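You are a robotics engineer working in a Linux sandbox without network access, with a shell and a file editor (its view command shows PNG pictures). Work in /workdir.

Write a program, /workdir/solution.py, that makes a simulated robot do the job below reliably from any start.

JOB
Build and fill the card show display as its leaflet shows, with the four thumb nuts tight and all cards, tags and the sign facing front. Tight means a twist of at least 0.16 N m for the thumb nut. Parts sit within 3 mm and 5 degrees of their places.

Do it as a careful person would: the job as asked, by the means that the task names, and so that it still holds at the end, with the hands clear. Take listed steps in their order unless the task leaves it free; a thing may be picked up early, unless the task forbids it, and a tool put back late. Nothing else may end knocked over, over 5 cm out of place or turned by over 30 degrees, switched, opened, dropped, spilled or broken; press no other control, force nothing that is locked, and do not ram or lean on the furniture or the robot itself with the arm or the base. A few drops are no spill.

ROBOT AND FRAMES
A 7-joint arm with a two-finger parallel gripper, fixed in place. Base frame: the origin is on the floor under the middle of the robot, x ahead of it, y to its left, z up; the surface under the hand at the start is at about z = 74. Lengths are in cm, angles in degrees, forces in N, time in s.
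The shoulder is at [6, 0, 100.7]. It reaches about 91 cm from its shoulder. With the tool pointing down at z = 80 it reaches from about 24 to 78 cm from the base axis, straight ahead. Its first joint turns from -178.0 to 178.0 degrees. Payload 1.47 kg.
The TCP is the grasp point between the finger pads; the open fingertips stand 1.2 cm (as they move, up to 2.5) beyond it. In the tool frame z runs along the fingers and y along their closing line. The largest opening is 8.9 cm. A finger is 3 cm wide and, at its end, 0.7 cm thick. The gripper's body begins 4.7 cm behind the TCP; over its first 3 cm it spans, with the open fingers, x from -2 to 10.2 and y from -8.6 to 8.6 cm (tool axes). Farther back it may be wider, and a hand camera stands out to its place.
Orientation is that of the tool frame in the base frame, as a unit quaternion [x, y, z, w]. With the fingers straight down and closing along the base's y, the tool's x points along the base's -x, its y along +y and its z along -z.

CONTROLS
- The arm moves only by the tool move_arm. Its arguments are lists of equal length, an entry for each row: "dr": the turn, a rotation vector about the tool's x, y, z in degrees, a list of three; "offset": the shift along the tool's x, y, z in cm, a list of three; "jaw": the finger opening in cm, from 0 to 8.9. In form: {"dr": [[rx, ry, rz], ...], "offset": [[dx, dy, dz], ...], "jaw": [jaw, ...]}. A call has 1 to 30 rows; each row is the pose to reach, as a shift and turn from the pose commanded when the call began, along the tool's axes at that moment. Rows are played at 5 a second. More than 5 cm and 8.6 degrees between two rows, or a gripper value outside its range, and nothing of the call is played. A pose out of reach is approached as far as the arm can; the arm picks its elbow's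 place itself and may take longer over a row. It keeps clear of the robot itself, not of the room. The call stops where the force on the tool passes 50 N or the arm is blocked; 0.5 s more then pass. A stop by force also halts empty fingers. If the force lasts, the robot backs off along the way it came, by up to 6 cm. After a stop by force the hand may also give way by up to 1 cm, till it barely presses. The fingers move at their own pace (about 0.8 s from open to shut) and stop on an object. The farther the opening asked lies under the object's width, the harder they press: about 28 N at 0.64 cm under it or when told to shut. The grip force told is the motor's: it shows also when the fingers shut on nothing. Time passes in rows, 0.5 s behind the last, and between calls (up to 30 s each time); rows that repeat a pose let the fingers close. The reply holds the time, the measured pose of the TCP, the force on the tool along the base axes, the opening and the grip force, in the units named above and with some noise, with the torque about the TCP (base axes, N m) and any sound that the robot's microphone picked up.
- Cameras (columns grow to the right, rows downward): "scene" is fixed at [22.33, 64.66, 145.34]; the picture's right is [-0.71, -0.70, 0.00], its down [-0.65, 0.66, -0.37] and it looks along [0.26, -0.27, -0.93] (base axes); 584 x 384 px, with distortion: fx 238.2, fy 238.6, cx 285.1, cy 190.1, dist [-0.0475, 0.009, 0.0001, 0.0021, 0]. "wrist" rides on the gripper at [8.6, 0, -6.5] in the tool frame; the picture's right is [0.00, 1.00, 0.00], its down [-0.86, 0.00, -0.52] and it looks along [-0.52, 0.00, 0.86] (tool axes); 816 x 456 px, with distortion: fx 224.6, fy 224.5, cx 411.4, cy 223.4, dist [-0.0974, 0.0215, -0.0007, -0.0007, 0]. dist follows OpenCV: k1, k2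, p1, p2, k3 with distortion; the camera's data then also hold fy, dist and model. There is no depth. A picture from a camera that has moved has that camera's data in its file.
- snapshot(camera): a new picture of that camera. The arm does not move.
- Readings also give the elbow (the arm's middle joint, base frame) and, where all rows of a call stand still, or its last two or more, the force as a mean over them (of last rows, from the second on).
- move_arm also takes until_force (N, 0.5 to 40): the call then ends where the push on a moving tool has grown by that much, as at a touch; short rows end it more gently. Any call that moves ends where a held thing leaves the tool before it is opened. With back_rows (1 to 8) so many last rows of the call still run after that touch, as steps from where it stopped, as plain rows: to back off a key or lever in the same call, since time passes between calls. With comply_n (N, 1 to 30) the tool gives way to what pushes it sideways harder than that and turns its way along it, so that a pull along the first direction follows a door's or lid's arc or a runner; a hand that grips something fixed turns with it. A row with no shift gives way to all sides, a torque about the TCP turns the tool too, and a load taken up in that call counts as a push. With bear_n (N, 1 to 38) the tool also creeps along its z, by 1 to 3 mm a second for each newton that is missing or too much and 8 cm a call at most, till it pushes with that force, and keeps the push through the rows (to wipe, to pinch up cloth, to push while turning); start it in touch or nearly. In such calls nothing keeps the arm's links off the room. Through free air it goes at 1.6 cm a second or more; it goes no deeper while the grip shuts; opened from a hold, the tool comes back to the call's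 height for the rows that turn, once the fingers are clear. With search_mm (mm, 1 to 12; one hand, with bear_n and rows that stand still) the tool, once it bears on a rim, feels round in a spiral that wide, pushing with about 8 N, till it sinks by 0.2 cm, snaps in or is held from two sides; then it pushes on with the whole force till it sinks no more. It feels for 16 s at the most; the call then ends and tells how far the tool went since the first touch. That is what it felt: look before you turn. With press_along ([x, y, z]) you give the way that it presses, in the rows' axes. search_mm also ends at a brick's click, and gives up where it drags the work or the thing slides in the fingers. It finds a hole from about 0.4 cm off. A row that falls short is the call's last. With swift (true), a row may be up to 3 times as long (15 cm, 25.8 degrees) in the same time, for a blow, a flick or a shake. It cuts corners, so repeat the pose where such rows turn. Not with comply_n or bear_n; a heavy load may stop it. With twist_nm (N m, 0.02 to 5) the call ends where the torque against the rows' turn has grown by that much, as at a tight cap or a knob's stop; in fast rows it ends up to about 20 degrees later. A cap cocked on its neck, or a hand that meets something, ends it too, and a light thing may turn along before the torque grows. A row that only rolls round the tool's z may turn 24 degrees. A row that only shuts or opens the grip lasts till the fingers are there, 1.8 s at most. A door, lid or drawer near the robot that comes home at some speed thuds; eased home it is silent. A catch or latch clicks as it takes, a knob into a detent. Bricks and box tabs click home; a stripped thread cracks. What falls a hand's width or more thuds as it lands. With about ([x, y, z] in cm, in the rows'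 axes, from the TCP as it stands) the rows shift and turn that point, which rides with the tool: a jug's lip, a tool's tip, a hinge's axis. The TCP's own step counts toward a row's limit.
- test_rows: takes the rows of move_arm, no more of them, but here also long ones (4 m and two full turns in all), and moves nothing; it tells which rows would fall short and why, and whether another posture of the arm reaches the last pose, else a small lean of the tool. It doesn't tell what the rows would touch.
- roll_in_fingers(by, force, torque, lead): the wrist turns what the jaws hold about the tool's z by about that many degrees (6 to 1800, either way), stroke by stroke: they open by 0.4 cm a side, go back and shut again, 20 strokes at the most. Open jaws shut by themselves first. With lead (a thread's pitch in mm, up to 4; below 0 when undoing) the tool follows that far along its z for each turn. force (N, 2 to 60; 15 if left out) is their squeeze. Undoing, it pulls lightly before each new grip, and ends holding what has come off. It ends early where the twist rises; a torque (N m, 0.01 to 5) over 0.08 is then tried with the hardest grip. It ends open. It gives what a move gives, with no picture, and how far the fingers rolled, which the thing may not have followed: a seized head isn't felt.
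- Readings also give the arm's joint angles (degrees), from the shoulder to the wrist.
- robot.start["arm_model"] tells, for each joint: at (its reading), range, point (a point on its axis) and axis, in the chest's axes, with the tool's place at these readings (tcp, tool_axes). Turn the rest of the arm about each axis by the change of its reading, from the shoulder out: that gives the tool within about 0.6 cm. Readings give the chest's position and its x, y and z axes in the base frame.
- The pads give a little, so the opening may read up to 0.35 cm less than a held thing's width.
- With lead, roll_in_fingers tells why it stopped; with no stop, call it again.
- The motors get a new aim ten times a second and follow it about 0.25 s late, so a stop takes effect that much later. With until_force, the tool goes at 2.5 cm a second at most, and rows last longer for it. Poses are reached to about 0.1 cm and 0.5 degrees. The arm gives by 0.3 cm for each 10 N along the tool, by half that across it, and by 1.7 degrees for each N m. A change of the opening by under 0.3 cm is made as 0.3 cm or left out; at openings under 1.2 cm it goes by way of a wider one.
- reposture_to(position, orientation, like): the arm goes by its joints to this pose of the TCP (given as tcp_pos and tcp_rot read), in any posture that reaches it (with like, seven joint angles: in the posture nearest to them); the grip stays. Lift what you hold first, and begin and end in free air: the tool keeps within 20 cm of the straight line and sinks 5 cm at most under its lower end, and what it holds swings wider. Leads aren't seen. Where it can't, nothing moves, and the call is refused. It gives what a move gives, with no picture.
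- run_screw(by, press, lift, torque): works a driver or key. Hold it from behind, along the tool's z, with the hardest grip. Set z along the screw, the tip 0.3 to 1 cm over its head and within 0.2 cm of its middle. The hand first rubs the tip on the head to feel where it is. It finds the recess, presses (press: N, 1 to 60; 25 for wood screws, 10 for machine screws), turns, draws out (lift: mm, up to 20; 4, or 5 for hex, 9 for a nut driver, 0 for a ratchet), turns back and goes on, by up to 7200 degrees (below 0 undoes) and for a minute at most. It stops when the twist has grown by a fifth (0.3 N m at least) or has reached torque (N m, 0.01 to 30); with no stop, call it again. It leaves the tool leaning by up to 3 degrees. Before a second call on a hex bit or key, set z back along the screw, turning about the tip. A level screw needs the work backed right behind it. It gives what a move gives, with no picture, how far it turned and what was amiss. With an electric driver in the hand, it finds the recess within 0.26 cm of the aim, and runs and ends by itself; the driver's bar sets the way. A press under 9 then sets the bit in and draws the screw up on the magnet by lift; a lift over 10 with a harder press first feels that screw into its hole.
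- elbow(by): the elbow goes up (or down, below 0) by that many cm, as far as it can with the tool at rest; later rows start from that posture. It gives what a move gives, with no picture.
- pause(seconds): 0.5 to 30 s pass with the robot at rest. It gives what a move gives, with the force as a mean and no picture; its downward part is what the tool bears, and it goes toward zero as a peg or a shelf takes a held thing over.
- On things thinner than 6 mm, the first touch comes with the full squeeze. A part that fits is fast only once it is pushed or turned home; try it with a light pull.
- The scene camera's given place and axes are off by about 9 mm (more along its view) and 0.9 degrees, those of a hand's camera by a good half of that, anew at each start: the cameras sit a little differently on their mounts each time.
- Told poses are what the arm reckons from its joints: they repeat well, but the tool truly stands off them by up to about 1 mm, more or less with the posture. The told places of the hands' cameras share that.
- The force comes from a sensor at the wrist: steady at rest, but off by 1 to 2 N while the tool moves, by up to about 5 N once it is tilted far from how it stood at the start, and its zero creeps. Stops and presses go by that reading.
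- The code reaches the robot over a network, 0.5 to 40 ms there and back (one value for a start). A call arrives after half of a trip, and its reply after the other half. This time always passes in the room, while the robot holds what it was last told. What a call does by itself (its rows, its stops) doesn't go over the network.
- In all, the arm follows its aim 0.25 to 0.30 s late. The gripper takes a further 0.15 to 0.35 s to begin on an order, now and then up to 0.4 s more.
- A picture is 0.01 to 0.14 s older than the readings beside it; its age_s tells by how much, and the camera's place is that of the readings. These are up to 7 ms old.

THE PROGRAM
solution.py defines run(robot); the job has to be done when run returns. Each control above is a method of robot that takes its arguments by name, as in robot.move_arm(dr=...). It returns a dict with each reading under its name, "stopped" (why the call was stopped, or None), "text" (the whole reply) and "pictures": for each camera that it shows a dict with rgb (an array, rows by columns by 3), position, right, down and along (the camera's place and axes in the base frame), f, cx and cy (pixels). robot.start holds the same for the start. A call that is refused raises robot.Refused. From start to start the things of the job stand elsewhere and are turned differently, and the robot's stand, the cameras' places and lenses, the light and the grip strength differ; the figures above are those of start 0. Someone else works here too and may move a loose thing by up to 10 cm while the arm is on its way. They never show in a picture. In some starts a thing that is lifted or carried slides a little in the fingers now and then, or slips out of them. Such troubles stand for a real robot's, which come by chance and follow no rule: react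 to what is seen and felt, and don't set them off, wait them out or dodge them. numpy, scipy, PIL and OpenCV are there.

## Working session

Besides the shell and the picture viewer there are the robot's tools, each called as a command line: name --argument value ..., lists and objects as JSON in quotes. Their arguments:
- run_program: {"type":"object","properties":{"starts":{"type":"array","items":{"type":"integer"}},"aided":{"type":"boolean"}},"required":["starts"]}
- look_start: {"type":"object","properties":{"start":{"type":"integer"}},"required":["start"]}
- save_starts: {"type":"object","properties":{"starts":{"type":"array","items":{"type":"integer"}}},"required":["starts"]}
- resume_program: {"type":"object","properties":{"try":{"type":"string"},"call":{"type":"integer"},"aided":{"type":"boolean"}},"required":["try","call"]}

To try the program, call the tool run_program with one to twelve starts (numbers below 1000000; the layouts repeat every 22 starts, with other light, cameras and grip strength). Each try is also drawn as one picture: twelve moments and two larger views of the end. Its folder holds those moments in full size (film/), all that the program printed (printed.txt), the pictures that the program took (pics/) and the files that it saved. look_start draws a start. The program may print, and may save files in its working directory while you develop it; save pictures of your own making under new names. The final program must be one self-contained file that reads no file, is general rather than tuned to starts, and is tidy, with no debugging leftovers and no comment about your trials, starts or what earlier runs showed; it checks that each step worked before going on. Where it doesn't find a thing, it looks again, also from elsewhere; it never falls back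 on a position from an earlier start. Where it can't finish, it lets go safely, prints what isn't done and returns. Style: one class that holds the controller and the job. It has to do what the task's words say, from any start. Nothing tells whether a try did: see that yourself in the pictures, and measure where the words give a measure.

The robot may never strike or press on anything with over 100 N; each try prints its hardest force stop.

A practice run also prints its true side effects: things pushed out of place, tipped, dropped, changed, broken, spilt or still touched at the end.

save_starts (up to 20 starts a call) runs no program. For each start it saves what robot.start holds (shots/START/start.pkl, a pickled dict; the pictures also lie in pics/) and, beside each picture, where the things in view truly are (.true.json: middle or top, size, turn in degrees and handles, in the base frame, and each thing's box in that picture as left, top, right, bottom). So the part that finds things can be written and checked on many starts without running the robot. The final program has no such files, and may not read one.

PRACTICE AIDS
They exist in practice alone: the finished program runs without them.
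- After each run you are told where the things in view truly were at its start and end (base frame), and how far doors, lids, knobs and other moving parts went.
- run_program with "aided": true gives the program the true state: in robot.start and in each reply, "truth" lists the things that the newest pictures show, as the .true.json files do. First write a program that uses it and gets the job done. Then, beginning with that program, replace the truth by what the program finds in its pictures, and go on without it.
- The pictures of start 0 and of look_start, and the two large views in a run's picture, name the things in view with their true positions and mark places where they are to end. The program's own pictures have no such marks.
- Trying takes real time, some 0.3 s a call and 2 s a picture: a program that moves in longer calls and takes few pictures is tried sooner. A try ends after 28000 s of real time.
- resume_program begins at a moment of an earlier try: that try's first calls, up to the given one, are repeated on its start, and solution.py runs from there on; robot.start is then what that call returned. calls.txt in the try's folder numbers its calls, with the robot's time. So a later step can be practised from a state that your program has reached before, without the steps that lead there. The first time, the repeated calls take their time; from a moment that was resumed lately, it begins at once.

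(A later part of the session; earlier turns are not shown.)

```bash
cd /workdir; cat src/10_head.py src/20_shapes.py src/30_motion.py
```

```text
"""Builds and fills the card show display as its leaflet shows.

Lengths are in cm, angles in degrees, poses are 4 x 4 matrices. Every part is a small model of
edges and boxes. Its origin is the middle of its foot, x runs along it, z is up, and its front
faces -y. The models are fitted to pictures of the hand camera, both where the parts stand and
while they are held, so each part is aimed at its seat from what one picture shows of the two.
"""
import contextlib
import itertools
from types import SimpleNamespace

import cv2
import numpy as np
from numpy.linalg import inv, norm
from scipy import fft
from scipy.optimize import linear_sum_assignment
from scipy.spatial.transform import Rotation

X, Y, Z = np.eye(3)

OPEN = 8.9
TABLE = 74.0
SURVEY_HEIGHT = 110.0
ARM_SPAN = 64.0
STEEP = 35.0
TRAY_TOP = 0.9
LEAFLET_LEAN = 28.5
PLINTH_TOP = 2.2
RIM_ASIDE = {"side": 0.8, "nut": 0.55, "card": 0.7, "tag": 0.7, "sign": 0.7}
NUT_START = 0.5
NUT_TWIST = 0.22
FLAT = ("card", "tag", "sign")
PLAY = 0.12
LEAN_LIMIT = {"card": 2.1, "tag": 3.8, "sign": 3.8}
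GRIP_HEIGHT = {"tag": 1.7, "sign": 1.5}
ENTRY = {"side": 1.4, "rail": 3.2, "nut": 1.0, "card": 1.6, "tag": 1.0, "sign": 1.0}
TAPS = sorted(itertools.product(0.12 * np.arange(5, -6, -1), (0.0, 0.1, -0.1, 0.2, -0.2)),
              key=lambda tap: np.hypot(tap[0] / 0.15, tap[1] / 0.1))
HOME = {"rail": 1.0, "nut": NUT_START + 0.25}
LYING = {"nut": (0.0, 48.0, 90.0, 180.0), "rail": (0.0,)}
GRIP_AXES = {"side": (0, 1), "rail": (1,), "nut": (0,), "card": (0, 1), "tag": (0, 1, 2), "sign": (1, 2)}
CORES = {"nut": ((-1.25, -0.5, 0.5), (1.25, 0.5, 1.5)), "side": ((1.5, -0.6, 3.6), (4.5, 0.6, 7.6))}
PRINT = {"tag": ((0.35, 0.85), (0.0, 0.0)), "sign": ((0.48, 0.88), (0.0, 0.0)),
         "card": ((0.05, 0.95), (0.66, 0.8))}
HOLDER_DEPTH = {"side": 1.2, "card": 1.6, "tag": 1.2, "sign": 1.2}

SIZES = {
    "plinth": (30.0, 20.0, 2.2), "side": (9.0, 1.2, 7.6), "rail": (28.4, 2.8, 2.2),
    "nut": (2.5, 2.5, 1.5), "card": (8.0, 0.6, 13.6), "tag": (3.4, 0.3, 4.2),
    "sign": (11.0, 0.3, 3.0),
}
FINGER_EDGES = (
    ((1.4, 0.25, -0.03), (1.4, 0.85, -0.03), (0, 0, 1)),
    ((-1.1, 0.0, -0.15), (1.0, 0.0, -0.17), (0, -1, 0)),
    ((-1.42, 0.0, -0.4), (-1.42, 0.0, -3.4), (0, -1, 0)),
    ((1.4, 0.84, -0.2), (1.4, 0.84, -1.5), (0, 1, 0)),
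    ((1.4, 0.94, -2.0), (1.4, 0.95, -3.8), (0, 1, 0)),
)
STATIONS = ("plinth", "card tray", "kit tray")
STUDS = ((-3.0, 3.6), (3.0, 7.6))
STUD_LENGTH = 3.2
STUD_SPAN = 12.8
HOLDERS = {
    "card": [(-6.2, -11.5 + 4.6 * i) for i in range(6)], "tag": [(5.8, -11.5 + 6.0 * i) for i in range(3)],
    "sign": [(5.6, 8.5)], "side": [(-2.0, -7.0), (-2.0, 7.0)],
}
COLOURS = {
    "red card": (135, 48, 43), "blue card": (37, 47, 85), "yellow card": (149, 127, 29),
    "green card": (49, 102, 55), "purple card": (85, 55, 115), "orange card": (128, 73, 35),
    "teal tag": (65, 115, 95), "pink tag": (183, 115, 125), "white tag": (178, 168, 152),
    "sign": (178, 165, 124), "side": (42, 38, 32), "rail": (138, 120, 82), "nut": (141, 112, 48),
}

# The leaflet's steps: the part, its kind, what carries it, and its x and y there.
STEPS = (
    ("left side", "side", "plinth", -STUD_SPAN, 4.2),
    ("right side", "side", "plinth", STUD_SPAN, 4.2),
    ("lower rail", "rail", "plinth", 0.0, 1.2),
    ("lower left nut", "nut", "lower rail", -STUD_SPAN, 0.0),
    ("lower right nut", "nut", "lower rail", STUD_SPAN, 0.0),
    ("upper rail", "rail", "plinth", 0.0, 7.2),
    ("upper left nut", "nut", "upper rail", -STUD_SPAN, 0.0),
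    ("upper right nut", "nut", "upper rail", STUD_SPAN, 0.0),
    ("white tag", "tag", "plinth", 0.0, -4.5),
    ("pink tag", "tag", "lower rail", 0.0, 0.0),
    ("teal tag", "tag", "upper rail", 0.0, 0.0),
    ("sign", "sign", "plinth", 0.0, -8.2),
    ("blue card", "card", "plinth", 6.5, -4.5),
    ("red card", "card", "plinth", -6.5, -4.5),
    ("green card", "card", "lower rail", 6.5, 0.0),
    ("yellow card", "card", "lower rail", -6.5, 0.0),
    ("orange card", "card", "upper rail", 6.5, 0.0),
    ("purple card", "card", "upper rail", -6.5, 0.0),
)


class DisplayBuilder:
    """The controller and the job. A step that can't go on raises RuntimeError."""

    def __init__(self, robot):
        self.robot = robot
        self.now = robot.start
        self.jaw = OPEN
        self.table = TABLE
        self.shapes = self.make_shapes()
        self.things = []
        self.named = {}
        self.held = None
        self.lost = None
        self.grip = None
        self.width = 0.0
        self.detour = None
        self.unreached = []
        self.mount_error = np.eye(4)
        self.dice = np.random.default_rng(1)
        self.read_arm(robot.start)
        self.aim = self.tool()
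        self.view = self.make_view(robot.start["pictures"]["wrist"])
        self.mount = inv(self.tool()) @ self.view.told

    # ------------------------------------------------------------------ poses

    @staticmethod
    def pose(x=0.0, y=0.0, z=0.0, yaw=0.0, pitch=0.0, roll=0.0):
        matrix = np.eye(4)
        matrix[:3, :3] = Rotation.from_euler("ZYX", [yaw, pitch, roll], degrees=True).as_matrix()
        matrix[:3, 3] = x, y, z
        return matrix

    @staticmethod
    def twists(steps):
        """Poses for rows of a shift and a rotation vector."""
        steps = np.asarray(steps, float)
        matrices = np.tile(np.eye(4), steps.shape[:-1] + (1, 1))
        matrices[..., :3, :3] = Rotation.from_rotvec(steps[..., 3:], degrees=True).as_matrix()
        matrices[..., :3, 3] = steps[..., :3]
        return matrices

    @staticmethod
    def between(start, goal):
        """The shift and the rotation vector from one pose to another, in the first one's axes."""
        step = inv(start) @ goal
        return np.r_[step[:3, 3], Rotation.from_matrix(step[:3, :3]).as_rotvec(degrees=True)]

    @staticmethod
    def carry(pose, points):
        return points @ pose[:3, :3].T + pose[:3, 3]

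    @staticmethod
    def shifted(pose, shift):
        moved = pose.copy()
        moved[:3, 3] += shift
        return moved

    @staticmethod
    def wrap(angle):
        return (angle + 180.0) % 360.0 - 180.0

    @staticmethod
    def yaw_of(pose):
        return np.degrees(np.arctan2(pose[1, 0], pose[0, 0]))

    def hand(self, point, heading, tilt=0.0):
        """A tool pose that points down, the camera facing heading; tilt lifts the camera."""
        return self.pose(*point, heading, tilt) @ self.pose(pitch=180.0)

    @staticmethod
    def lean(tool):
        return np.degrees(np.arccos(np.clip(-tool[..., 2, 2], -1.0, 1.0)))

    @staticmethod
    def heading_of(tool):
        return np.degrees(np.arctan2(-tool[0, 1], tool[1, 1]))

    # ------------------------------------------------------------------ models
    # An edge sample is a row of: point, direction, the normals of its two faces, the widths of
    # these faces, and 1 where the first face is known to be the brighter side.

    @staticmethod
    def line(start, end, first, second, widths, bright=0.0):
        start, end = np.array(start, float), np.array(end, float)
        length = norm(end - start)
        count = int(np.clip(length / 0.3, 1, 8 + length))
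        along = 0.5 + ((np.arange(count) + 0.5) / count - 0.5) * max(0.3, 1.0 - 0.2 / length)
        rest = np.r_[(end - start) / length, first, second, widths, bright]
        return np.c_[start + along[:, None] * (end - start), np.tile(rest, (count, 1))]

    def box_edges(self, low, high):
        corners, size, axes = np.array([low, high], float), np.subtract(high, low), np.eye(3)
        edges = []
        for along, a, b in itertools.product(range(3), (0, 1), (0, 1)):
            i, j = (along + 1) % 3, (along + 2) % 3
            ends = corners.copy()
            ends[:, i], ends[:, j] = corners[a, i], corners[b, j]
            edges.append(self.line(*ends, axes[i] * (2 * a - 1), axes[j] * (2 * b - 1),
                                   (size[j], size[i])))
        return np.vstack(edges)

    def slot_edges(self, x, y, z, length, width):
        middle, edges = np.array([x, y, z]), []
        for along, across in ((length * X / 2, width * Y / 2), (width * Y / 2, length * X / 2)):
            for side in (across, -across):
                edges.append(self.line(middle + side - along, middle + side + along, Z,
                                       -side / norm(side), (9.0, 9.0), 1.0))
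        return np.vstack(edges)

    @staticmethod
    def ring_edges(x, z, radius, count, up=1.0, hole=False):
        angles = np.linspace(0.0, 2 * np.pi, count, endpoint=False)
        out = np.c_[np.cos(angles), np.sin(angles), np.zeros(count)]
        return np.c_[out * radius + [x, 0.0, z], np.cross(Z, out), np.tile(up * Z, (count, 1)),
                     -out if hole else out,
                     np.tile([9.0, 9.0, 1.0] if hole else [radius, 1.0, 0.0], (count, 1))]

    def side_edges(self):
        outline = [(-4.5, 0.0), (-4.5, 3.6), (1.5, 3.6), (1.5, 7.6), (4.5, 7.6), (4.5, 0.0)]
        corners = np.array([(x, 0.0, z) for x, z in outline])
        runs = np.roll(corners, -1, axis=0) - corners
        lengths = norm(runs, axis=1)
        normals = np.cross(runs, Y) / lengths[:, None]
        edges = []
        for i, corner in enumerate(corners):
            for face in (Y, -Y):
                edges.append(self.line(corner + 0.6 * face, corner + runs[i] + 0.6 * face,
                                       normals[i], face, (1.2, 3.0)))
            if i != 2:
                edges.append(self.line(corner - 0.6 * Y, corner + 0.6 * Y, normals[i],
                                       normals[i - 1], (lengths[i], lengths[i - 1])))
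        return np.vstack(edges)

    def make_shapes(self):
        """Each kind's edges, solid boxes and round posts (x, y, z, height, radius)."""
        def block(size, x=0.0, y=0.0, z=0.0):
            return (x - size[0] / 2, y - size[1] / 2, z), (x + size[0] / 2, y + size[1] / 2, z + size[2])

        def shape(boxes, more=(), posts=(), outline=None):
            edges = [self.box_edges(*box) for box in boxes] if outline is None else [outline]
            return SimpleNamespace(edges=np.vstack(edges + list(more)), posts=np.reshape(posts, (-1, 5)),
                                   boxes=np.array(boxes, float))

        def row(y):
            return [self.slot_edges(x, y, 2.2, length, width)
                    for x, length, width in ((-6.5, 8.14, 0.74), (0.0, 3.54, 0.42), (6.5, 8.14, 0.74))]

        shapes = {kind: shape([block(SIZES[kind])]) for kind in ("card", "tag", "sign")}
        shapes["plinth"] = shape(
            [block(SIZES["plinth"])],
            row(-4.5) + [self.slot_edges(0.0, -8.2, 2.2, 11.14, 0.42)]
            + [self.slot_edges(x, 4.2, 2.2, 1.3, 9.1) for x in (-STUD_SPAN, STUD_SPAN)])
        shapes["rail"] = shape(
            [block(SIZES["rail"])],
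            row(0.0) + [self.ring_edges(x, 2.2, 0.37, 12, hole=True) for x in (-STUD_SPAN, STUD_SPAN)])
        shapes["side"] = shape(
            [block((9.0, 1.2, 3.6)), block((3.0, 1.2, 7.6), 3.0)]
            + [block((0.5, 0.5, STUD_LENGTH), x, z=z) for x, z in STUDS],
            posts=[(x, 0.0, z, STUD_LENGTH, 0.29) for x, z in STUDS], outline=self.side_edges())
        shapes["nut"] = shape(
            [block((1.8, 1.8, 1.0), z=0.5), block((1.15, 1.15, 0.5))],
            [self.ring_edges(0.0, 0.5, 1.25, 28, -1.0), self.ring_edges(0.0, 0.0, 0.8, 20, -1.0),
             self.ring_edges(0.0, 1.5, 0.3, 14, hole=True), self.ring_edges(0.0, 0.0, 0.3, 14, -1.0, True)],
            posts=[(0.0, 0.0, 0.5, 1.0, 1.25), (0.0, 0.0, 0.0, 0.5, 0.8)],
            outline=self.ring_edges(0.0, 1.5, 1.25, 28))
        board = block((24.0, 30.0, TRAY_TOP))
        shapes["kit tray"] = shape(
            [board] + [block((2.8, 10.6, 1.2), x, y, TRAY_TOP) for x, y in HOLDERS["side"]])
        shapes["card tray"] = shape(
            [board, block((10.0, 27.0, 1.6), -6.2, 0.0, TRAY_TOP),
             block((12.4, 1.9, 1.2), *HOLDERS["sign"][0], TRAY_TOP)]
            + [block((5.0, 1.9, 1.2), x, y, TRAY_TOP) for x, y in HOLDERS["tag"]],
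            [self.slot_edges(x, y, TRAY_TOP + 1.6, 8.2, 0.8) for x, y in HOLDERS["card"]])
        shapes["leaflet"] = shape([block((42.4, 0.1, 30.0))])
        return shapes

    @staticmethod
    def fingertip(opening):
        """How far the fingertips stand beyond the TCP; the fingers swing on 5.5 cm links."""
        return np.sqrt(5.5 ** 2 - (opening / 2 - 0.9) ** 2) - 3.0

    def hand_boxes(self, opening):
        """The fingers, their links, the body, the wrist and, last, the camera, in the tool's axes."""
        tip, half = self.fingertip(opening), opening / 2
        boxes = []
        for wide, thick, back, front in ((1.5, 0.85, tip - 1.9, tip), (1.5, 1.15, tip - 3.9, tip - 1.7),
                                         (1.9, 2.0, tip - 5.6, tip - 3.8), (1.9, 3.2, -5.0, tip - 5.2),
                                         (1.5, min(5.1, 8.6 - half), -7.7, -3.7)):
            boxes.append(((-wide, half, back), (wide, half + thick, front)))
            boxes.append(((-wide, -half - thick, back), (wide, -half, front)))
        return np.array(boxes + [((-2.0, -4.0, -7.0), (4.0, 4.0, -4.7)),
                                 ((-3.9, -5.6, -15.0), (3.9, 5.6, -6.9)),
                                 ((-4.8, -4.8, -29.0), (4.8, 4.8, -15.0)),
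                                 ((4.0, -2.8, -11.0), (10.6, 2.8, -4.7))])

    def fingers(self, view):
        """The outline of the open fingers, as a thing; they are darker than what lies behind."""
        origin, edges = np.array([0.0, view.opening / 2, self.fingertip(view.opening)]), []
        for (start, end, outward), side in itertools.product(FINGER_EDGES, ((1, 1, 1), (1, -1, 1))):
            edges.append(self.line((origin + start) * side, (origin + end) * side, X,
                                   np.multiply(outward, side), (9.0, 9.0), -1.0))
        shape = SimpleNamespace(edges=np.vstack(edges), posts=[], boxes=None)
        return SimpleNamespace(shape=shape, pose=view.tool)

    def new_thing(self, kind, pose, name=None):
        return SimpleNamespace(kind=kind, shape=self.shapes[kind], pose=pose, name=name,
                               carrier=None, members=(), loose=False)

    def probe(self, thing):
        """A stand-in for a thing, to try poses with."""
        return SimpleNamespace(**{**vars(thing), "members": (thing, *thing.members)})

    def carried(self, thing):
        """All that a thing carries, directly or not."""
        parts = [t for t in self.standing() if t.carrier is thing]
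        return parts + [other for part in parts for other in self.carried(part)]

    def group(self, thing, parts):
        """A thing and some parts that stand square on it, as one rigid thing."""
        whole, edges, boxes, posts = self.new_thing(thing.kind, thing.pose), [], [], []
        whole.members = [thing] + parts
        for member in whole.members:
            pose, shape = inv(thing.pose) @ member.pose, member.shape
< truncated 13 characters >urned = (shape.edges[:, 3:12].reshape(-1, 3, 3) @ pose[:3, :3].T).reshape(-1, 9)
            edges.append(np.c_[self.carry(pose, shape.edges[:, :3]), turned, shape.edges[:, 12:]])
            boxes.append(np.sort(self.carry(pose, shape.boxes), axis=1))
            posts.append(np.c_[self.carry(pose, shape.posts[:, :3]), shape.posts[:, 3:]])
        whole.shape = SimpleNamespace(edges=np.vstack(edges), boxes=np.vstack(boxes), posts=np.vstack(posts))
        return whole

    def relocate(self, thing, pose):
        """Gives a thing a new pose; what it carries goes along."""
        for part in self.carried(thing):
            part.pose = pose @ inv(thing.pose) @ part.pose
        thing.pose = pose

    def add_thing(self, thing, name=None):
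        self.things.append(thing)
        if name:
            thing.name = name
            self.named[name] = thing
        return thing

    def standing(self, *but):
        """The things that are neither in the hand nor lost."""
        return [t for t in self.things if all(t is not other for other in (self.held, self.lost, *but))]

    def solids(self, placed):
        """Middles, axes and half sizes of the boxes of some (boxes, pose) pairs."""
        middles = np.vstack([self.carry(pose, boxes.mean(1)) for boxes, pose in placed])
        axes = np.vstack([np.tile(pose[:3, :3], (len(boxes), 1, 1)) for boxes, pose in placed])
        halves = np.vstack([(boxes[:, 1] - boxes[:, 0]) / 2 for boxes, _ in placed])
        return middles, axes, halves

    def gaps(self, tools, placed, world):
        """For each tool pose, the least gap between boxes that ride with it and boxes that stand."""
        own, (middle, axes, half) = self.solids(placed), self.solids(world)
        gaps = []
        for tool in tools:
            own_axes = tool[:3, :3] @ own[1]
            apart = middle[None] - self.carry(tool, own[0])[:, None]
            cosines = np.abs(own_axes.transpose(0, 2, 1)[:, None] @ axes[None])
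            first = np.abs(apart @ own_axes) - own[2][:, None] - (cosines * half[:, None]).sum(3)
            second = (np.abs(apart.transpose(1, 0, 2) @ axes).transpose(1, 0, 2) - half
                      - (cosines * own[2][:, None, :, None]).sum(2))
            gaps.append(np.maximum(first.max(2), second.max(2)).min())
        return np.array(gaps)

    def world(self, *but):
        """The boxes and poses of the table and of the things that stand."""
        slab = np.array([((-150.0, -150.0, -9.0), (150.0, 150.0, 0.0))])
        return [(t.shape.boxes, t.pose) for t in self.standing(*but)] + [(slab, self.pose(z=self.table))]

    def clearance(self, tools, opening, load=None, but=()):
        """The least gap between the hand with its load (boxes, grip) and the known things."""
        return self.gaps(tools, [(self.hand_boxes(opening), np.eye(4))] + ([load] if load else []), self.world(*but))

    # ------------------------------------------------------------------ the arm

    def read_arm(self, start):
        model, chest = start["arm_model"], np.eye(4)
        chest[:3, :3], chest[:3, 3] = np.transpose(start["chest axes"]), start["chest position"]
        self.rest_angles = np.array(model["at"], float)
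        self.joint_points = self.carry(chest, np.array(model["point"], float))
        self.joint_axes = np.array(model["axis"], float) @ chest[:3, :3].T
        self.joint_axes /= norm(self.joint_axes, axis=1)[:, None]
        tool = self.pose(*model["tcp"])
        tool[:3, :3] = Rotation.from_matrix(np.transpose(model["tool_axes"])).as_matrix()
        self.rest_tool = chest @ tool
        self.shoulder = self.joint_points[1]
        wrist = self.carry(inv(self.rest_tool), self.joint_points[5])
        self.wrist_back, self.wrist_aside = -wrist[2], norm(wrist[:2])

    def forward(self, angles):
        """The tool's pose at these joint angles, and its change per radian of each joint."""
        turns = Rotation.from_rotvec(self.joint_axes * (angles - self.rest_angles)[:, None],
                                     degrees=True).as_matrix()
        chain, points, axes = np.eye(4), [], []
        for turn, point, axis in zip(turns, self.joint_points, self.joint_axes):
            points.append(self.carry(chain, point))
            axes.append(chain[:3, :3] @ axis)
            link = np.eye(4)
            link[:3, :3], link[:3, 3] = turn, point - turn @ point
            chain = chain @ link
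        tool, axes = chain @ self.rest_tool, np.array(axes)
        return tool, np.vstack([np.cross(axes, tool[:3, 3] - np.array(points)).T, 30.0 * axes.T])

    def posture(self, tool):
        """Joint angles for a tool pose with the elbow up, or None."""
        if self.stretch(tool) > ARM_SPAN:
            return None
        angles = np.array([self.bearing(tool), 12.0, 0.0, 105.0, 0.0, 80.0, self.wrist_roll(tool)])
        ease = np.array([1.0, 1.0, 0.05, 1.0, 1.0, 1.0, 1.0])
        for _ in range(60):
            reached, slopes = self.forward(angles)
            turn = Rotation.from_matrix(tool[:3, :3] @ reached[:3, :3].T).as_rotvec()
            miss = np.r_[tool[:3, 3] - reached[:3, 3], 30.0 * turn]
            if norm(miss) < 0.05:
                return self.wrap(angles)
            slopes = slopes * ease
            step = np.degrees(ease * (slopes.T @ np.linalg.solve(slopes @ slopes.T + np.eye(6), miss)))
            angles = angles + step * min(1.0, 15.0 / np.abs(step).max())
            angles[3] = np.clip(angles[3], 30.0, 175.0)
        return None

    def stretch(self, tool):
        """How far the wrist is from the shoulder at a tool pose."""
        x, y, z = (self.shoulder - tool[:3, 3]) @ tool[:3, :3]
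        return np.hypot(np.hypot(x, y) - self.wrist_aside, z + self.wrist_back)

    def bearing(self, pose):
        x, y = pose[:2, 3] - self.shoulder[:2]
        return np.degrees(np.arctan2(y, x))

    def distance(self, pose):
        return norm(pose[:2, 3] - self.shoulder[:2])

    def around(self, bearing, distance, height):
        angle = np.radians(bearing)
        return np.r_[self.shoulder[:2] + distance * np.array([np.cos(angle), np.sin(angle)]), height]

    def wrist_roll(self, tool):
        """About what the last joint reads at a tool pose; it is 0 with the camera facing in."""
        return self.wrap(self.bearing(tool) - self.heading_of(tool) - 180.0)

    def within_reach(self, tool, span=ARM_SPAN - 0.5):
        """The pose, drawn in toward the robot as far as the arm needs."""
        inward = -(self.around(self.bearing(tool), 1.0, 0.0) - self.around(0.0, 0.0, 0.0))
        while self.stretch(tool) > span and self.distance(tool) > 25.0:
            tool = self.shifted(tool, 0.25 * inward)
        return tool

    # ------------------------------------------------------------------ motion

    def tool(self):
        pose = self.pose(*self.now["tcp_pos"])
        pose[:3, :3] = Rotation.from_quat(self.now["tcp_rot"]).as_matrix()
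        return pose

    def opening(self):
        return self.now["gripper_width"]

    def call(self, control, **arguments):
        try:
            reply = getattr(self.robot, control)(**arguments)
        except self.robot.Refused as refusal:
            raise RuntimeError(f"{control} was refused: {refusal}") from refusal
        if "tcp_pos" in reply:
            self.now = reply
        if control not in ("move_arm", "pause", "snapshot"):
            self.aim = self.tool()
        return reply

    def rows(self, steps, **options):
        """Plays rows of a shift and a turn; tells whether something stopped them.

        The joints stick a little, so the commanded pose (aim) is reckoned from the rows and only
        drawn part of the way toward each reading.
        """
        steps = np.asarray(steps, float)
        reply = self.call("move_arm", offset=steps[:, :3].tolist(), dr=steps[:, 3:].tolist(),
                          jaw=[float(self.jaw)] * len(steps), **options)
        self.aim = self.aim @ self.twists(steps[-1])
        lag = self.between(self.aim, self.tool())
        lost = reply["stopped"] or norm(lag[:3]) > 0.25 or norm(lag[3:]) > 1.0
        self.aim = self.aim @ self.twists(lag * (1.0 if lost else 0.35))
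        if self.held is not None and (self.opening() < self.width / 2 or "left the tool" in (reply["stopped"] or "")):
            self.held.pose, self.lost, self.held = self.tool() @ self.grip, self.held, None
            raise RuntimeError("it slipped out of the fingers")
        return bool(reply["stopped"])

    def follow(self, way, **options):
        """Moves through closely spaced poses; tells whether something stopped the arm."""
        way = list(way) + [way[-1]]
        while way:
            start, steps = self.aim, []
            while way and len(steps) < 30:
                step = self.between(start, way[0])
                last = steps[-1] if steps else np.zeros(6)
                if steps and norm(step[3:]) > 150.0:
                    break
                excess = max(norm((step - last)[:3]) / 4.5, norm((step - last)[3:]) / 8.2)
                if excess > 1.0:
                    step = last + (step - last) / np.ceil(excess)
                else:
                    way.pop(0)
                steps.append(step)
            if self.rows(steps, **options):
                return True
            if way and norm(self.between(self.tool(), start @ self.twists(steps[-1]))[:3]) > 5.0:
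                return True
        return False

    def straight(self, start, goal, pace=2.0):
        step = self.between(start, goal)
        count = int(np.ceil(max(norm(step[:3]) / pace, norm(step[3:]) / 6.0, 1.0)))
        return list(start @ self.twists(np.outer(np.arange(1, count + 1) / count, step)))

    def move(self, goal, pace=2.0, **options):
        return self.follow(self.straight(self.aim, goal, pace), **options)

    def home_in(self, goal, shift=0.07, turn=0.35):
        """Moves a short way through free air, till the tool reads close to its goal."""
        for _ in range(4):
            miss = self.between(self.tool(), goal)
            if norm(miss[:3]) < shift and norm(miss[3:]) < turn:
                return
            if self.move(goal):
                raise RuntimeError("the hand met something")
        if norm(self.between(self.tool(), goal)[:3]) > 0.4:
            self.unreached.append(goal)
            raise RuntimeError("the arm doesn't reach its goal")

    def slide(self, shift, pace, **options):
        return self.move(self.shifted(self.aim, shift), pace, **options)

    def set_jaw(self, opening):
        self.jaw = opening
        self.rows(np.zeros((2, 6)))

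    def load(self):
        return None if self.held is None else (self.held.shape.boxes, self.grip)

    def arc(self, start, goal, turn):
        """Poses round the robot from start to goal while the heading changes by turn.

        A hand that leans steeply is put upright for the turn.
        """
        if max(self.lean(start), self.lean(goal)) > STEEP and abs(turn) > 30.0:
            first, last = (self.hand(p[:3, 3], self.heading_of(p)) for p in (start, goal))
            return self.straight(start, first) + self.arc(first, last, turn) + self.straight(last, goal)
        ends = np.array([[self.bearing(p), self.distance(p), p[2, 3]] for p in (start, goal)])
        heading = self.heading_of(start)
        lean = self.pose(yaw=-heading) @ self.shifted(start, -start[:3, 3])
        last_lean = self.pose(yaw=-heading - turn) @ self.shifted(goal, -goal[:3, 3])
        tip = self.between(lean, last_lean)
        length = norm((ends[1] - ends[0]) * [np.radians(ends[:, 1].max()), 1.0, 1.0])
        count = int(np.ceil(max(length / 3.0, (abs(turn) + norm(tip)) / 7.0, 1.0)))
        return [self.pose(*self.around(*(ends[0] + part * (ends[1] - ends[0]))), heading + part * turn)
                @ lean @ self.twists(part * tip) for part in np.arange(1, count + 1) / count]

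    def route(self, goal):
        """The simplest way to goal that keeps the hand and its load clear of the known things."""
        start, angles = self.aim, self.posture(goal)
        if angles is None:
            raise RuntimeError("a place is out of reach")
        rolls = [joint + self.wrap(self.wrist_roll(tool) - joint)
                 for tool, joint in ((start, self.now["joint angles"][6]), (goal, angles[6]))]
        turn = self.bearing(goal) - self.bearing(start) - (rolls[1] - rolls[0])
        opening = max(self.jaw, self.opening())
        end_gaps = self.clearance([start, goal], opening, self.load())
        options = itertools.product((0.0, 4.0, 9.0, 14.0, 20.0, 26.0), *[(0.0, 7.0, -7.0, 14.0, -14.0)] * 2)
        best = None
        for rise, *asides in sorted(options, key=lambda o: o[0] + 1.5 * (abs(o[1]) + abs(o[2]))):
            height = max(start[2, 3], goal[2, 3]) + rise
            if height > 122.0 and rise:
                continue
            first, last = [self.shifted(tool, aside * self.pose(yaw=self.heading_of(tool))[:3, 0])
                           for tool, aside in zip((start, goal), asides)]
            stops = [start, first] + [self.shifted(p, (height - p[2, 3]) * Z) for p in (first, last)]
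            stops = [start] + [self.within_reach(p, ARM_SPAN) for p in stops[1:] + [last]] + [goal]
            way = []
            for leg, (a, b) in enumerate(zip(stops, stops[1:])):
                if leg == 2:
                    way += self.arc(a, b, turn)
                elif norm(a - b) > 0.01:
                    way += self.straight(a, b, 2.5) + [b] * (leg < 2)
            way = [self.within_reach(p, ARM_SPAN) for p in way]
            points = np.array([p[:3, 3] for p in way])
            wanted = np.minimum.reduce([np.full(len(way), 2.0)] + [
                gap - 0.15 + 0.1 * norm(points - tool[:3, 3], axis=1)
                for gap, tool in zip(end_gaps, (start, goal))])
            gaps = self.clearance(way, opening, self.load())
            lack = (wanted - gaps).max()
            if lack <= 0.0:
                return way
            if gaps.min() > min(0.5, end_gaps.min() - 0.15) and (best is None or lack < best[0]):
                best = lack, way
        if best is None:
            raise RuntimeError("no free way to the next place")
        return best[1]

    def travel(self, goal):
        if self.follow(self.route(goal)):
            raise RuntimeError("the arm was stopped on its way")
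        self.home_in(goal, 0.25, 1.0)

    def unwind(self, bearing):
        """Puts the arm in its plain elbow-up posture, high above the table."""
        start = self.tool()
        self.move(self.within_reach(self.shifted(start, max(0.0, SURVEY_HEIGHT - start[2, 3]) * Z)), 3.0)
        goal = self.hand(self.around(bearing, 50.0, SURVEY_HEIGHT), bearing + 180.0, 20.0)
        self.call("reposture_to", position=goal[:3, 3].tolist(), like=self.posture(goal).tolist(),
                  orientation=Rotation.from_matrix(goal[:3, :3]).as_quat().tolist())
```

```bash
cd /workdir; cat src/40_vision.py src/50_find.py
```

```text
    # ------------------------------------------------------------------ pictures

    def look(self):
        """A picture of the hand camera, taken at rest."""
        self.call("pause", seconds=0.5)
        return self.make_view(self.call("snapshot", camera="wrist")["pictures"]["wrist"])

    def make_view(self, picture):
        told = self.pose(*picture["position"])
        told[:3, :3] = Rotation.from_matrix(
            np.transpose([picture[axis] for axis in ("right", "down", "along")])).as_matrix()
        image = cv2.GaussianBlur(np.asarray(picture["rgb"], np.float32), (0, 0), 0.6)
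        grain = np.median(norm(image[1:, ::4] - image[:-1, ::4], axis=2))
        return SimpleNamespace(
            told=told, image=image, faint=max(4.0, 2.2 * grain), edge_maps={},
            focal=np.array([picture["f"], picture.get("fy", picture["f"])]),
            middle=np.array([picture["cx"], picture["cy"]]) - 0.5, dist=picture.get("dist", np.zeros(5)),
            tool=self.tool(), opening=self.opening(), held=self.held, grip=self.grip)

    def camera(self, view):
        return view.told @ self.mount_error

    def project(self, view, points):
        """Pixels of points; those beside or behind the camera land far outside the picture."""
        local = self.carry(inv(self.camera(view)), points)
        depth = np.maximum(local[..., 2], 1e-6)
        x, y = local[..., 0] / depth, local[..., 1] / depth
        k1, k2, p1, p2, k3 = view.dist
        r2 = np.minimum(x * x + y * y, 5.0)
        scale = 1.0 + r2 * (k1 + r2 * (k2 + r2 * k3))
        bent = np.stack([x * scale + 2 * p1 * x * y + p2 * (r2 + 2 * x * x),
                         y * scale + p1 * (r2 + 2 * y * y) + 2 * p2 * x * y], -1)
        return np.where((r2 < 5.0)[..., None], bent * view.focal + view.middle, -1e4)

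    @staticmethod
    def sample(image, pixels):
        pixels = np.asarray(pixels, np.float32)
        return cv2.remap(image, pixels[..., 0], pixels[..., 1], cv2.INTER_LINEAR)

    def hidden(self, view, points, thing):
        """Which points the hand, the thing itself or other known things hide."""
        placed = [(self.hand_boxes(view.opening)[:-1], view.tool), (thing.shape.boxes, thing.pose)]
        placed += [(t.shape.boxes, view.tool @ view.grip if t is view.held else t.pose)
                   for t in self.things if all(t is not own for own in (thing, self.lost, *thing.members))]
        middle, axes, half = self.solids(placed)
        half = half - 0.03
        half[:len(placed[0][0])] += [0.15, 0.06, 0.15]
        eye = np.einsum("bki,bk->bi", axes, self.camera(view)[:3, 3] - middle)[:, None]
        rays = (points[None] - middle[:, None]) @ axes - eye
        rays[np.abs(rays) < 1e-9] = 1e-9
        near, far = (-half[:, None] - eye) / rays, (half[:, None] - eye) / rays
        enter, leave = np.minimum(near, far).max(2), np.maximum(near, far).min(2)
        return ((enter < leave) & (enter < 1.0) & (enter > 0.0)).any(0)

    def seen_edges(self, thing, view):
        """A thing's edge samples that a view shows: points, pixels, normals and bright sides."""
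        eye = self.carry(inv(thing.pose), self.camera(view)[:3, 3])
        edges = [thing.shape.edges]
        for *foot, height, radius in thing.shape.posts:
            toward = (eye - foot) * [1.0, 1.0, 0.0]
            span = max(norm(toward), 1.01 * radius)
            toward, cosine = toward / span, radius / span
            for side in (1.0, -1.0):
                rim = foot + radius * (cosine * toward
                                       + side * np.sqrt(1 - cosine ** 2) * np.cross(Z, toward))
                edges.append(self.line(rim, rim + height * Z, toward, -toward, (9.0, 9.0)))
        edges = np.vstack(edges)
        sight = eye - edges[:, :3]
        span = norm(sight, axis=1)
        facing = np.c_[(sight * edges[:, 6:9]).sum(1), (sight * edges[:, 9:12]).sum(1)] / span[:, None]
        thin = (facing * edges[:, 12:14]).min(1) * view.focal[0] / span < 2.5
        endwise = np.abs((sight * edges[:, 3:6]).sum(1)) / span > 0.985
        edges = edges[(facing.max(1) > 0.02) & ~((facing.min(1) > 0.0) & thin) & ~endwise]
        points = self.carry(thing.pose, edges[:, :3])
        pixels = self.project(view, points)
        keep = ((pixels > 4.0) & (pixels < np.array(view.image.shape[1::-1]) - 5.0)).all(1)
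        if thing.shape.boxes is not None:
            keep[keep] = ~self.hidden(view, points[keep], thing)
        edges, points, pixels = edges[keep], points[keep], pixels[keep]
        along = self.project(view, points + 0.01 * edges[:, 3:6] @ thing.pose[:3, :3].T) - pixels
        normals = along[:, ::-1] * [-1.0, 1.0] / np.maximum(norm(along, axis=1), 1e-9)[:, None]
        outward = self.project(view, points + 0.01 * edges[:, 9:12] @ thing.pose[:3, :3].T) - pixels
        return points, pixels, normals, -np.sign((outward * normals).sum(1)) * edges[:, 14]

    def nearest_edges(self, view, pixels, normals, bright, radius):
        """How far along each normal the picture has an edge, and that edge's contrast."""
        steps = np.arange(-radius - 1.0, radius + 1.01, 0.25)
        lines = pixels[:, None] + steps[None, :, None] * normals[:, None]
        along = (normals[:, ::-1] * [-1.0, 1.0])[:, None]
        profiles = sum(self.sample(view.image, lines + k * along) for k in (-1.0, 0.0, 1.0)) / 3.0
        slopes, steps = profiles[:, 4:] - profiles[:, :-4], steps[2:-2]
        contrast = norm(slopes, axis=2) * (slopes.sum(2) * bright[:, None] >= 0.0)
        inner = contrast[:, 1:-1]
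        peaks = inner * ((inner >= contrast[:, 2:]) & (inner > contrast[:, :-2]))
        best = (np.sqrt(peaks) * np.exp(-0.85 * (steps[1:-1] / radius) ** 2)).argmax(1)
        index = np.arange(len(best))
        before, peak, after = (contrast[index, best + k] for k in range(3))
        nudge = np.clip(0.5 * (before - after) / np.minimum(before - 2 * peak + after, -1e-6), -0.5, 0.5)
        return steps[best + 1] + 0.25 * nudge, peaks[index, best]

    @staticmethod
    def edge_field(image, faint, blur):
        """Edge strength (at most 1) and doubled edge direction, as two channels."""
        gx, gy = (cv2.Sobel(image, cv2.CV_32F, *order, scale=0.125) for order in ((1, 0), (0, 1)))
        xx, yy, xy = (cv2.GaussianBlur(product.sum(2), (0, 0), 0.7) for product in (gx * gx, gy * gy, gx * gy))
        field = np.dstack([xx - yy, 2 * xy]) / (xx + yy + (1.5 * faint) ** 2)[..., None]
        return cv2.GaussianBlur(field.astype(np.float32), (0, 0), blur)

    # ------------------------------------------------------------------ fitting

    def sweep(self, thing, views, reach, count, about=None, blur=1.0):
        """Moves a thing to the best pose on a grid of shifts and turns of the frame about."""
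        about = thing.pose if about is None else about
        grid = [np.linspace(-r, r, n) if r else [0.0] for r, n in zip(reach, count)]
        steps = np.stack(np.meshgrid(*grid, indexing="ij"), -1).reshape(-1, 6)
        moves = about @ self.twists(steps) @ inv(about)
        score, total = np.zeros(len(moves)), 1
        for view in views:
            points, _, normals, _ = self.seen_edges(thing, view)
            skip = 1 + len(points) // 150
            points, normals = points[::skip], normals[::skip]
            if blur not in view.edge_maps:
                view.edge_maps[blur] = self.edge_field(view.image, view.faint, blur)
            doubled = np.c_[normals[:, 0] ** 2 - normals[:, 1] ** 2, 2 * normals.prod(1)]
            total += len(points)
            for first in range(0, len(moves) * bool(len(points)), 2000):
                part = moves[first:first + 2000]
                moved = points @ part[:, :3, :3].transpose(0, 2, 1) + part[:, None, :3, 3]
                found = self.sample(view.edge_maps[blur], self.project(view, moved))
                score[first:first + 2000] += (found * doubled).sum((1, 2))
        score = score / total - 0.01 * norm(steps / np.maximum(reach, 1e-6), axis=1)
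        thing.pose = moves[score.argmax()] @ thing.pose

    def fit(self, thing, views, spread, about=None, radii=(2.5, 1.5, 1.5), calibrate=False):
        """Fits a thing's pose to its edges; spread is how far it may be off in the frame about.

        With calibrate, the camera's place on its mount is fitted along, at last to the fingers too.
        """
        about = thing.pose.copy() if about is None else about
        spread = np.r_[spread, [0.5] * 3 * calibrate, [0.3] * 3 * calibrate]
        first_pose, first_error, state = thing.pose, self.mount_error, np.zeros(len(spread))
        for radius in radii:
            slopes, misses, weights = [np.zeros((0, len(state)))], [[]], [[]]
            subjects = [(thing, view) for view in views]
            subjects += [(self.fingers(view), view) for view in views if calibrate and radius < 4.5]
            for subject, view in subjects:
                points, pixels, normals, bright = self.seen_edges(subject, view)
                if not len(points):
                    continue
                offsets, contrast = self.nearest_edges(view, pixels, normals, bright, radius)
                pull = np.stack([((self.project(view, points + 0.01 * axis) - pixels) * normals).sum(1)
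                                 for axis in (X, Y, Z)], 1) / 0.01
                columns = []
                for frame, sign in [(about, subject is thing)] + [(self.camera(view), -1.0)] * calibrate:
                    local, arm = sign * pull @ frame[:3, :3], self.carry(inv(frame), points)
                    columns += [local, np.radians(np.cross(arm, local))]
                slopes.append(np.hstack(columns))
                misses.append(offsets)
                weights.append((contrast > view.faint) * np.minimum(1.0, contrast / 25.0)
                               / (0.6 if subject is thing else 0.3) ** 2)
            slopes, misses, weights = np.vstack(slopes), np.hstack(misses), np.hstack(weights)
            step = np.zeros(len(state))
            for softness in (0.6, 0.35, 0.25):
                trust = weights / (1.0 + ((misses - slopes @ step) / (softness * radius)) ** 2)
                step = np.linalg.solve(slopes.T @ (slopes * trust[:, None]) + np.diag(spread ** -2.0),
                                       slopes.T @ (trust * misses) - state / spread ** 2)
            state += step
            thing.pose = about @ self.twists(state[:6]) @ inv(about) @ first_pose
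            if calibrate:
                self.mount_error = first_error @ self.twists(state[6:])
        return self.support(thing, views)

    def support(self, thing, views, crosswise=False):
        """The share of a thing's visible edges that the pictures bear out.

        With crosswise, only the edges count that fix the thing along its length.
        """
        if crosswise:
            edges, thing = thing.shape.edges, self.probe(thing)
            thing.shape = SimpleNamespace(**{**vars(thing.shape), "edges": edges[np.abs(edges[:, 3]) < 0.7]})
        found, total = 0.0, 0
        for view in views:
            points, pixels, normals, bright = self.seen_edges(thing, view)
            if len(points):
                offsets, contrast = self.nearest_edges(view, pixels, normals, bright, 1.5)
                _, other = self.nearest_edges(view, pixels, normals[:, ::-1] * [-1.0, 1.0], 0.0 * bright, 0.5)
                found += ((np.abs(offsets) < 0.8) & (contrast > np.maximum(view.faint, 1.5 * other))).sum()
                total += len(points)
        return found / max(total, 5 if crosswise else 20)

    def spots(self, shape, foot, views, middle, radius, turns, cell, count):
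        """The likeliest poses of a shape that stands at height foot, from its tops' edges."""
        level = shape.edges[np.abs(shape.edges[:, 5]) < 0.1]
        tops = {top: level[np.abs(level[:, 2] - top) < 0.01]
                for top in (shape.boxes[0, 1, 2], shape.boxes[:, 1, 2].max())}
        tops = {top: edges for top, edges in tops.items() if len(edges)}
        size = fft.next_fast_len(int(2 * (radius + norm(level[:, :2], axis=1).max()) / cell) + 2)
        ticks = (np.arange(2 * size) - size - 0.5) * cell / 2
        spectra = {}
        for (number, view), top in itertools.product(enumerate(views), tops):
            pixels = self.project(view, np.stack(np.broadcast_arrays(
                middle[0] + ticks[None], middle[1] + ticks[:, None], foot + top), -1))
            inside = self.sample(np.ones(view.image.shape[:2], np.float32), pixels) > 0.99
            field = self.edge_field(self.sample(view.image, pixels), view.faint, 1.2)
            field *= cv2.erode(inside.astype(np.uint8), np.ones((9, 9), np.uint8))[..., None]
            field = cv2.resize(field, (size, size), interpolation=cv2.INTER_AREA)
            spectra[number, top] = fft.fft2(field[..., 0] + 1j * field[..., 1])
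        best, best_turn = np.full((size, size), -1.0), np.zeros((size, size))
        for turn in turns:
            turned, templates = self.pose(yaw=turn)[:2, :2].T, {}
            for top, edges in tops.items():
                cells = np.rint(edges[:, :2] @ turned / cell).astype(int) % size
                template = np.zeros((size, size), np.complex64)
                np.add.at(template, (cells[:, 1], cells[:, 0]), -((edges[:, 3:5] @ turned) @ [1, 1j]) ** 2)
                templates[top] = np.conj(fft.fft2(template))
            for number in range(len(views)):
                score = fft.ifft2(sum(spectra[number, top] * templates[top] for top in tops)).real
                best_turn[score > best] = turn
                best = np.maximum(best, score)
        ticks = (np.arange(size) - size / 2) * cell
        best[np.hypot(ticks[None], ticks[:, None]) > radius] = -1.0
        poses = []
        for _ in range(count):
            row, column = np.unravel_index(best.argmax(), best.shape)
            poses.append(self.pose(middle[0] + ticks[column], middle[1] + ticks[row], foot,
                                   best_turn[row, column]))
            best[np.hypot(ticks[None] - ticks[column], ticks[:, None] - ticks[row]) < 5 * cell] = -1.0
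        return poses

    def settle(self, thing, views, slack=0.6, turn=3.0):
        """Refits an upright thing that is within slack and turn of where it is thought to be."""
        count = 2 * int(np.ceil(slack / 0.15)) + 1
        self.sweep(thing, views, (slack, slack, 0, 0, 0, turn), (count, count, 1, 1, 1, 2 * int(turn) + 1))
        return self.fit(thing, views, (0.3, 0.3, 0.04, 0.1, 0.1, 2.0))

    # ------------------------------------------------------------------ finding things

    def overhead(self, bearing, distance=50.0):
        return self.hand(self.around(bearing, distance, SURVEY_HEIGHT), bearing + 180.0, 25.0)

    def survey(self, shift=0.0):
        """Pictures of the whole table from above."""
        views = []
        for bearing in (25.0, 70.0, -20.0):
            self.travel(self.overhead(bearing + shift, 50.0 - abs(shift) / 3.0))
            views.append(self.look())
        return views

    def best_view(self, thing, views):
        return max(views, key=lambda view: len(self.seen_edges(thing, view)[0])
                   / norm(self.camera(view)[:3, 3] - thing.pose[:3, 3]))

    def holder_slots(self, kind):
        """The tray whose holders take a kind of part, and the parts' poses on it."""
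        return ("kit tray" if kind == "side" else "card tray",
                [self.pose(x, y, TRAY_TOP, 90.0 * (kind == "side")) for x, y in HOLDERS.get(kind, [])])

    def stock(self, station):
        """The parts that stand in a tray's holders at first."""
        return [self.new_thing(kind, station.pose @ slot) for kind in HOLDERS
                for tray, slots in [self.holder_slots(kind)] for slot in slots if tray == station.kind]

    def locate(self, whole, views, middle, radius):
        """The pose of the plinth or a tray with all it carries, or None."""
        found = []

        def weigh(pose):
            whole.pose = pose
            view = self.best_view(whole, views)
            self.settle(whole, [view], 0.9)
            found.append((self.fit(whole, [view], (0.5, 0.5, 0.5, 0.7, 0.7, 2.0)), len(found), whole.pose))

        others = [self.named[kind] for kind in STATIONS if kind in self.named and kind != whole.kind]
        for pose in self.spots(whole.shape, self.table, views, middle, radius, range(0, 360, 4), 0.4, 6):
            if all(norm(pose[:2, 3] - other.pose[:2, 3]) > 18.0 for other in others):
                weigh(pose)
                weigh(pose @ self.pose(yaw=180.0))
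        if found and whole.kind == "card tray":
            likeliest = max(found)[2]
            for slots in (-2, -1, 1, 2):
                weigh(likeliest @ self.pose(y=4.6 * slots))
        self.log("station", whole.kind, np.sort([f[0] for f in found])[::-1][:5])
        if not found or max(found)[0] < (0.7 if len(whole.members) == 1 else 0.5):
            return None
        return self.level(max(found)[2], self.table)

    def search(self, station):
        """Finds the plinth or a tray anew, first close by where it was and then farther out."""
        self.log("SEARCH", station.name)
        point = station.pose[:3, 3]
        for radius, distance, turns in ((14.0, 32.0, (-60.0, 60.0)), (30.0, 38.0, (0.0, 120.0, -120.0))):
            views = [self.view_of(point, distance, turn, 10.0) for turn in turns]
            pose = self.locate(self.group(station, self.carried(station)), views, point, radius)
            if pose is not None:
                return self.relocate(station, pose)
        raise RuntimeError(f"the {station.name} can't be found")

    def level(self, pose, height):
        return self.pose(*pose[:2, 3], height, self.yaw_of(pose))

    def find_leaflet(self, views):
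        """The leaflet leans back behind the work; it matters as an obstacle."""
        trays = [self.named[kind].pose for kind in ("card tray", "kit tray")]
        middle, row = (trays[0][:3, 3] + trays[1][:3, 3]) / 2, trays[1][:3, 3] - trays[0][:3, 3]
        foot = self.pose(*middle, np.degrees(np.arctan2(row[1], row[0]))) @ self.pose(y=17.0)
        leaflet = self.new_thing("leaflet", foot @ self.pose(roll=-LEAFLET_LEAN))
        self.sweep(leaflet, views, (24.0, 14.0, 0, 0, 0, 24.0), (49, 29, 1, 1, 1, 17), foot, 2.5)
        foot = self.level(leaflet.pose, self.table)
        self.sweep(leaflet, views, (1.5, 1.5, 0, 0, 0, 3.0), (11, 11, 1, 1, 1, 7), foot)
        support = self.fit(leaflet, views, (1.0, 1.0, 0.3, 3.0, 0.3, 2.0), foot)
        self.log("leaflet", support, self.between(self.pose(*middle, self.yaw_of(trays[1])), leaflet.pose))
        return leaflet

    def vantage(self, point, distance, turn=0.0, tilt=20.0):
        """A free tool pose whose camera looks at point; with turn 0 it faces the robot."""
        tool = self.hand(point, self.bearing(self.pose(*point)) + 180.0 + turn, tilt)
        camera = tool @ self.mount
        tool = self.within_reach(self.shifted(tool, point - distance * camera[:3, 2] - camera[:3, 3]))
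        while self.distance(tool) < 26.0:
            tool = self.shifted(tool, 0.05 * (tool[:3, 3] - self.shoulder) * [1.0, 1.0, 0.0])
        while tool[2, 3] < SURVEY_HEIGHT and self.clearance([tool], self.jaw, self.load())[0] < 3.0:
            tool = self.within_reach(self.shifted(tool, Z))
        return tool

    def view_of(self, point, distance, turn=0.0, tilt=20.0):
        self.travel(self.vantage(point, distance, turn, tilt))
        return self.look()

    def sights(self, thing, count):
        """Pictures of a thing from some directions, all different, that show much of it."""
        point, options = self.carry(thing.pose, thing.shape.boxes.mean((0, 1))), []
        for turn, tilt in itertools.product(range(-135, 136, 15), (0.0, 25.0)):
            tool = self.vantage(point, 17.0 + SIZES[thing.kind][2] / 2, turn, tilt)
            view = SimpleNamespace(**{**vars(self.view), "told": tool @ self.mount, "tool": tool, "opening": self.jaw})
            sight = view.told[:3, 3] - point
            options.append((len(self.seen_edges(thing, view)[0]) / norm(sight), turn, sight / norm(sight), tool))
        chosen = []
        for option in sorted(options, key=lambda option: -option[0]):
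            if len(chosen) < count and all(norm(option[2] - other[2]) > 0.3 for other in chosen):
                chosen.append(option)
        views = []
        for *_, tool in sorted(chosen, key=lambda option: option[1]):
            self.travel(tool)
            views.append(self.look())
        return views

    def calibrate(self, overviews):
        """Finds how the camera sits on its mount, from views of the plinth from all sides."""
        plinth, spread = self.named["plinth"], (1.0, 1.0, 0.05, 0.1, 0.1, 2.0)
        for _ in range(3):
            views = [self.view_of(plinth.pose[:3, 3], *angle) for angle in (
                (24.0, -125.0, 15.0), (21.0, -45.0, 0.0), (27.0, 45.0, 32.0), (22.0, 125.0, 10.0))]
            self.mount_error = np.eye(4)
            self.settle(plinth, views[-1:], 1.5)
            plinth.pose = self.level(plinth.pose, self.table)
            self.fit(plinth, views, spread, radii=(12.0, 8.0, 5.0, 3.0, 2.0, 1.5), calibrate=True)
            self.fit(plinth, views + overviews, spread, radii=(4.0, 4.0, 3.0, 2.0, 1.5, 1.5), calibrate=True)
            supports = [self.support(plinth, [view]) for view in views + [self.best_view(plinth, overviews)]]
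            self.log("calibrate", np.array(supports), self.between(np.eye(4), self.mount_error), plinth.pose[:3, 3])
            if np.median(supports) > 0.75 and min(supports) > 0.5:
                self.table = plinth.pose[2, 3]
                for thing in self.standing(plinth):
                    thing.pose = self.shifted(thing.pose, (self.table - TABLE) * Z)
                return
            self.search(plinth)
            overviews = self.survey()
        raise RuntimeError("the camera can't be calibrated on the plinth")

    def loose_parts(self, kind, views, middle, radius, count):
        """The rails or nuts that lie about middle, best first, with their support."""
        shape, found = self.shapes[kind], []
        turns, cell = (range(0, 180, 3), 0.3) if kind == "rail" else ([0.0], 0.15)
        for foot in (self.table + TRAY_TOP, self.table):
            for pose in self.spots(shape, foot, views, middle, radius, turns, cell, 2 * count + 2):
                thing = self.new_thing(kind, pose)
                found.append((self.refit(thing, views, rough=True), len(found), thing))
        parts = []
        self.log("loose", kind, np.sort([f[0] for f in found])[::-1][:12])
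        for support, _, thing in sorted(found, reverse=True):
            others = parts + [t for t in self.standing() if t.kind == kind]
            if kind == "nut" and abs(thing.pose[2, 3] - self.ground(thing.pose)) > 0.4:
                continue
            if support > 0.55 and all(norm(thing.pose[:2, 3] - t.pose[:2, 3]) > 2.2 for t in others):
                parts.append(thing)
        return parts[:count]

    def ground(self, pose):
        """The height of the tray or the table under a pose."""
        for kind in ("kit tray", "card tray"):
            if (np.abs(self.between(self.named[kind].pose, pose)[:2]) < (12.0, 15.0)).all():
                return self.table + TRAY_TOP
        return self.table

    def refit(self, thing, views, rough=False):
        """Fits a loose part anew; a rail may lie askew on the tray's rim."""
        if thing.kind == "rail" and thing.carrier is None:
            top = thing.pose @ self.pose(z=2.2)
            if rough:
                self.sweep(thing, views, (0.6, 0.6, 0.6, 0, 3.0, 2.0), (5, 7, 5, 1, 5, 5), top)
                self.sweep(thing, views, (0, 0.2, 0.2, 15.0, 0, 0), (1, 5, 5, 11, 1, 1), thing.pose @ self.pose(z=2.2))
            return self.fit(thing, views, (0.4, 0.4, 0.3, 5.0, 1.5, 2.0) if rough else (0.3, 0.3, 0.1, 1.0, 0.3, 1.0),
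                            radii=(3.0, 2.5, 1.5, 1.5))
        if thing.kind == "rail" or thing.kind == "nut" and thing.pose[2, 2] > 0.99:
            return self.settle(thing, views, 0.6 if rough else 0.3, 0.0 if thing.kind == "nut" else 2.0)
        return self.fit(thing, views, (0.1, 0.1, 0.03, 0.3, 0.3, 1.0),
                        self.pose(*self.carry(thing.pose, self.weight_point(thing))))

    def colour(self, thing, views):
        """The colour along a card's or a tag's top and upper rim."""
        length, thickness, height = SIZES[thing.kind]
        points = self.carry(thing.pose, np.array([(x * length, y * thickness, height - drop)
                                                  for x in np.linspace(-0.4, 0.4, 9)
                                                  for y, drop in ((0.0, 0.0), (-0.5, 0.2))]))
        return np.median(np.vstack([self.sample(view.image, self.project(view, points[None]))[0]
                                    for view in views]), axis=0)

    def name_by_colour(self, views):
        for kind in ("card", "tag"):
            parts = [t for t in self.things if t.kind == kind]
            names = [name for name in COLOURS if name.endswith(kind)]
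            seen, known = np.array([self.colour(p, views) for p in parts]), np.array([COLOURS[n] for n in names])
            for i, j in zip(*linear_sum_assignment(norm(self.hue(seen)[:, None] - self.hue(known), axis=2))):
                parts[i].name = names[j]
            self.log("colours", [p.name for p in parts])

    def take_stock(self, kind):
        """Looks at a tray from close by."""
        tray = self.named[kind]
        for _ in range(3):
            views = [self.view_of(tray.pose[:3, 3] + 3.0 * Z, 31.0, turn, 10.0) for turn in (-65.0, 65.0)]
            if self.align(tray, views, 1.2):
                return views
            self.search(tray)
        raise RuntimeError(f"the {kind} isn't where it is seen")

    def align(self, station, views, slack=0.45):
        """Refits the plinth or a tray with what stands firm on it; tells whether it is where it was."""
        self.relocate(station, self.level(station.pose, self.table))
        whole = self.group(station, [part for part in self.carried(station)
                                     if station.kind != "plinth" or part.kind in ("side", "rail", "nut")])
        self.settle(whole, views, slack, 2.0)
        support = self.fit(whole, views, (0.2, 0.2, 0.1, 0.1, 0.1, 1.0), radii=(1.5, 1.5))
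        self.log("  align", station.name, support, self.support(whole, views, True), self.between(station.pose, whole.pose))
        if support > 0.45:
            self.relocate(station, whole.pose)
        return support > 0.45

    def explore(self):
        """Finds the plinth, the trays and every part."""
        self.unwind(25.0)
        for shift in (0.0, 20.0, -20.0):
            views = self.survey(shift)
            for kind in [kind for kind in STATIONS if kind not in self.named]:
                station = self.new_thing(kind, np.eye(4))
                station.pose = self.locate(self.group(station, self.stock(station)), views,
                                           self.around(30.0, 28.0, 0.0), 72.0)
                if station.pose is not None:
                    self.add_thing(station, kind)
            if len(self.named) == 3:
                break
        else:
            raise RuntimeError("the plinth and the two trays weren't all found")
        for kind in ("card tray", "kit tray"):
            for part in self.stock(self.named[kind]):
                self.add_thing(part).carrier = self.named[kind]
        self.add_thing(self.find_leaflet(views))
        self.calibrate(views)
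        self.name_by_colour(self.take_stock("card tray"))
        views = self.take_stock("kit tray")
        for kind, count in (("rail", 2), ("nut", 4)):
            for part in self.loose_parts(kind, views, self.named["kit tray"].pose[:3, 3], 24.0, count):
                self.add_thing(part)
                self.log(kind, self.support(part, views), self.between(self.named["kit tray"].pose, part.pose), part.pose[:3, 3])
```

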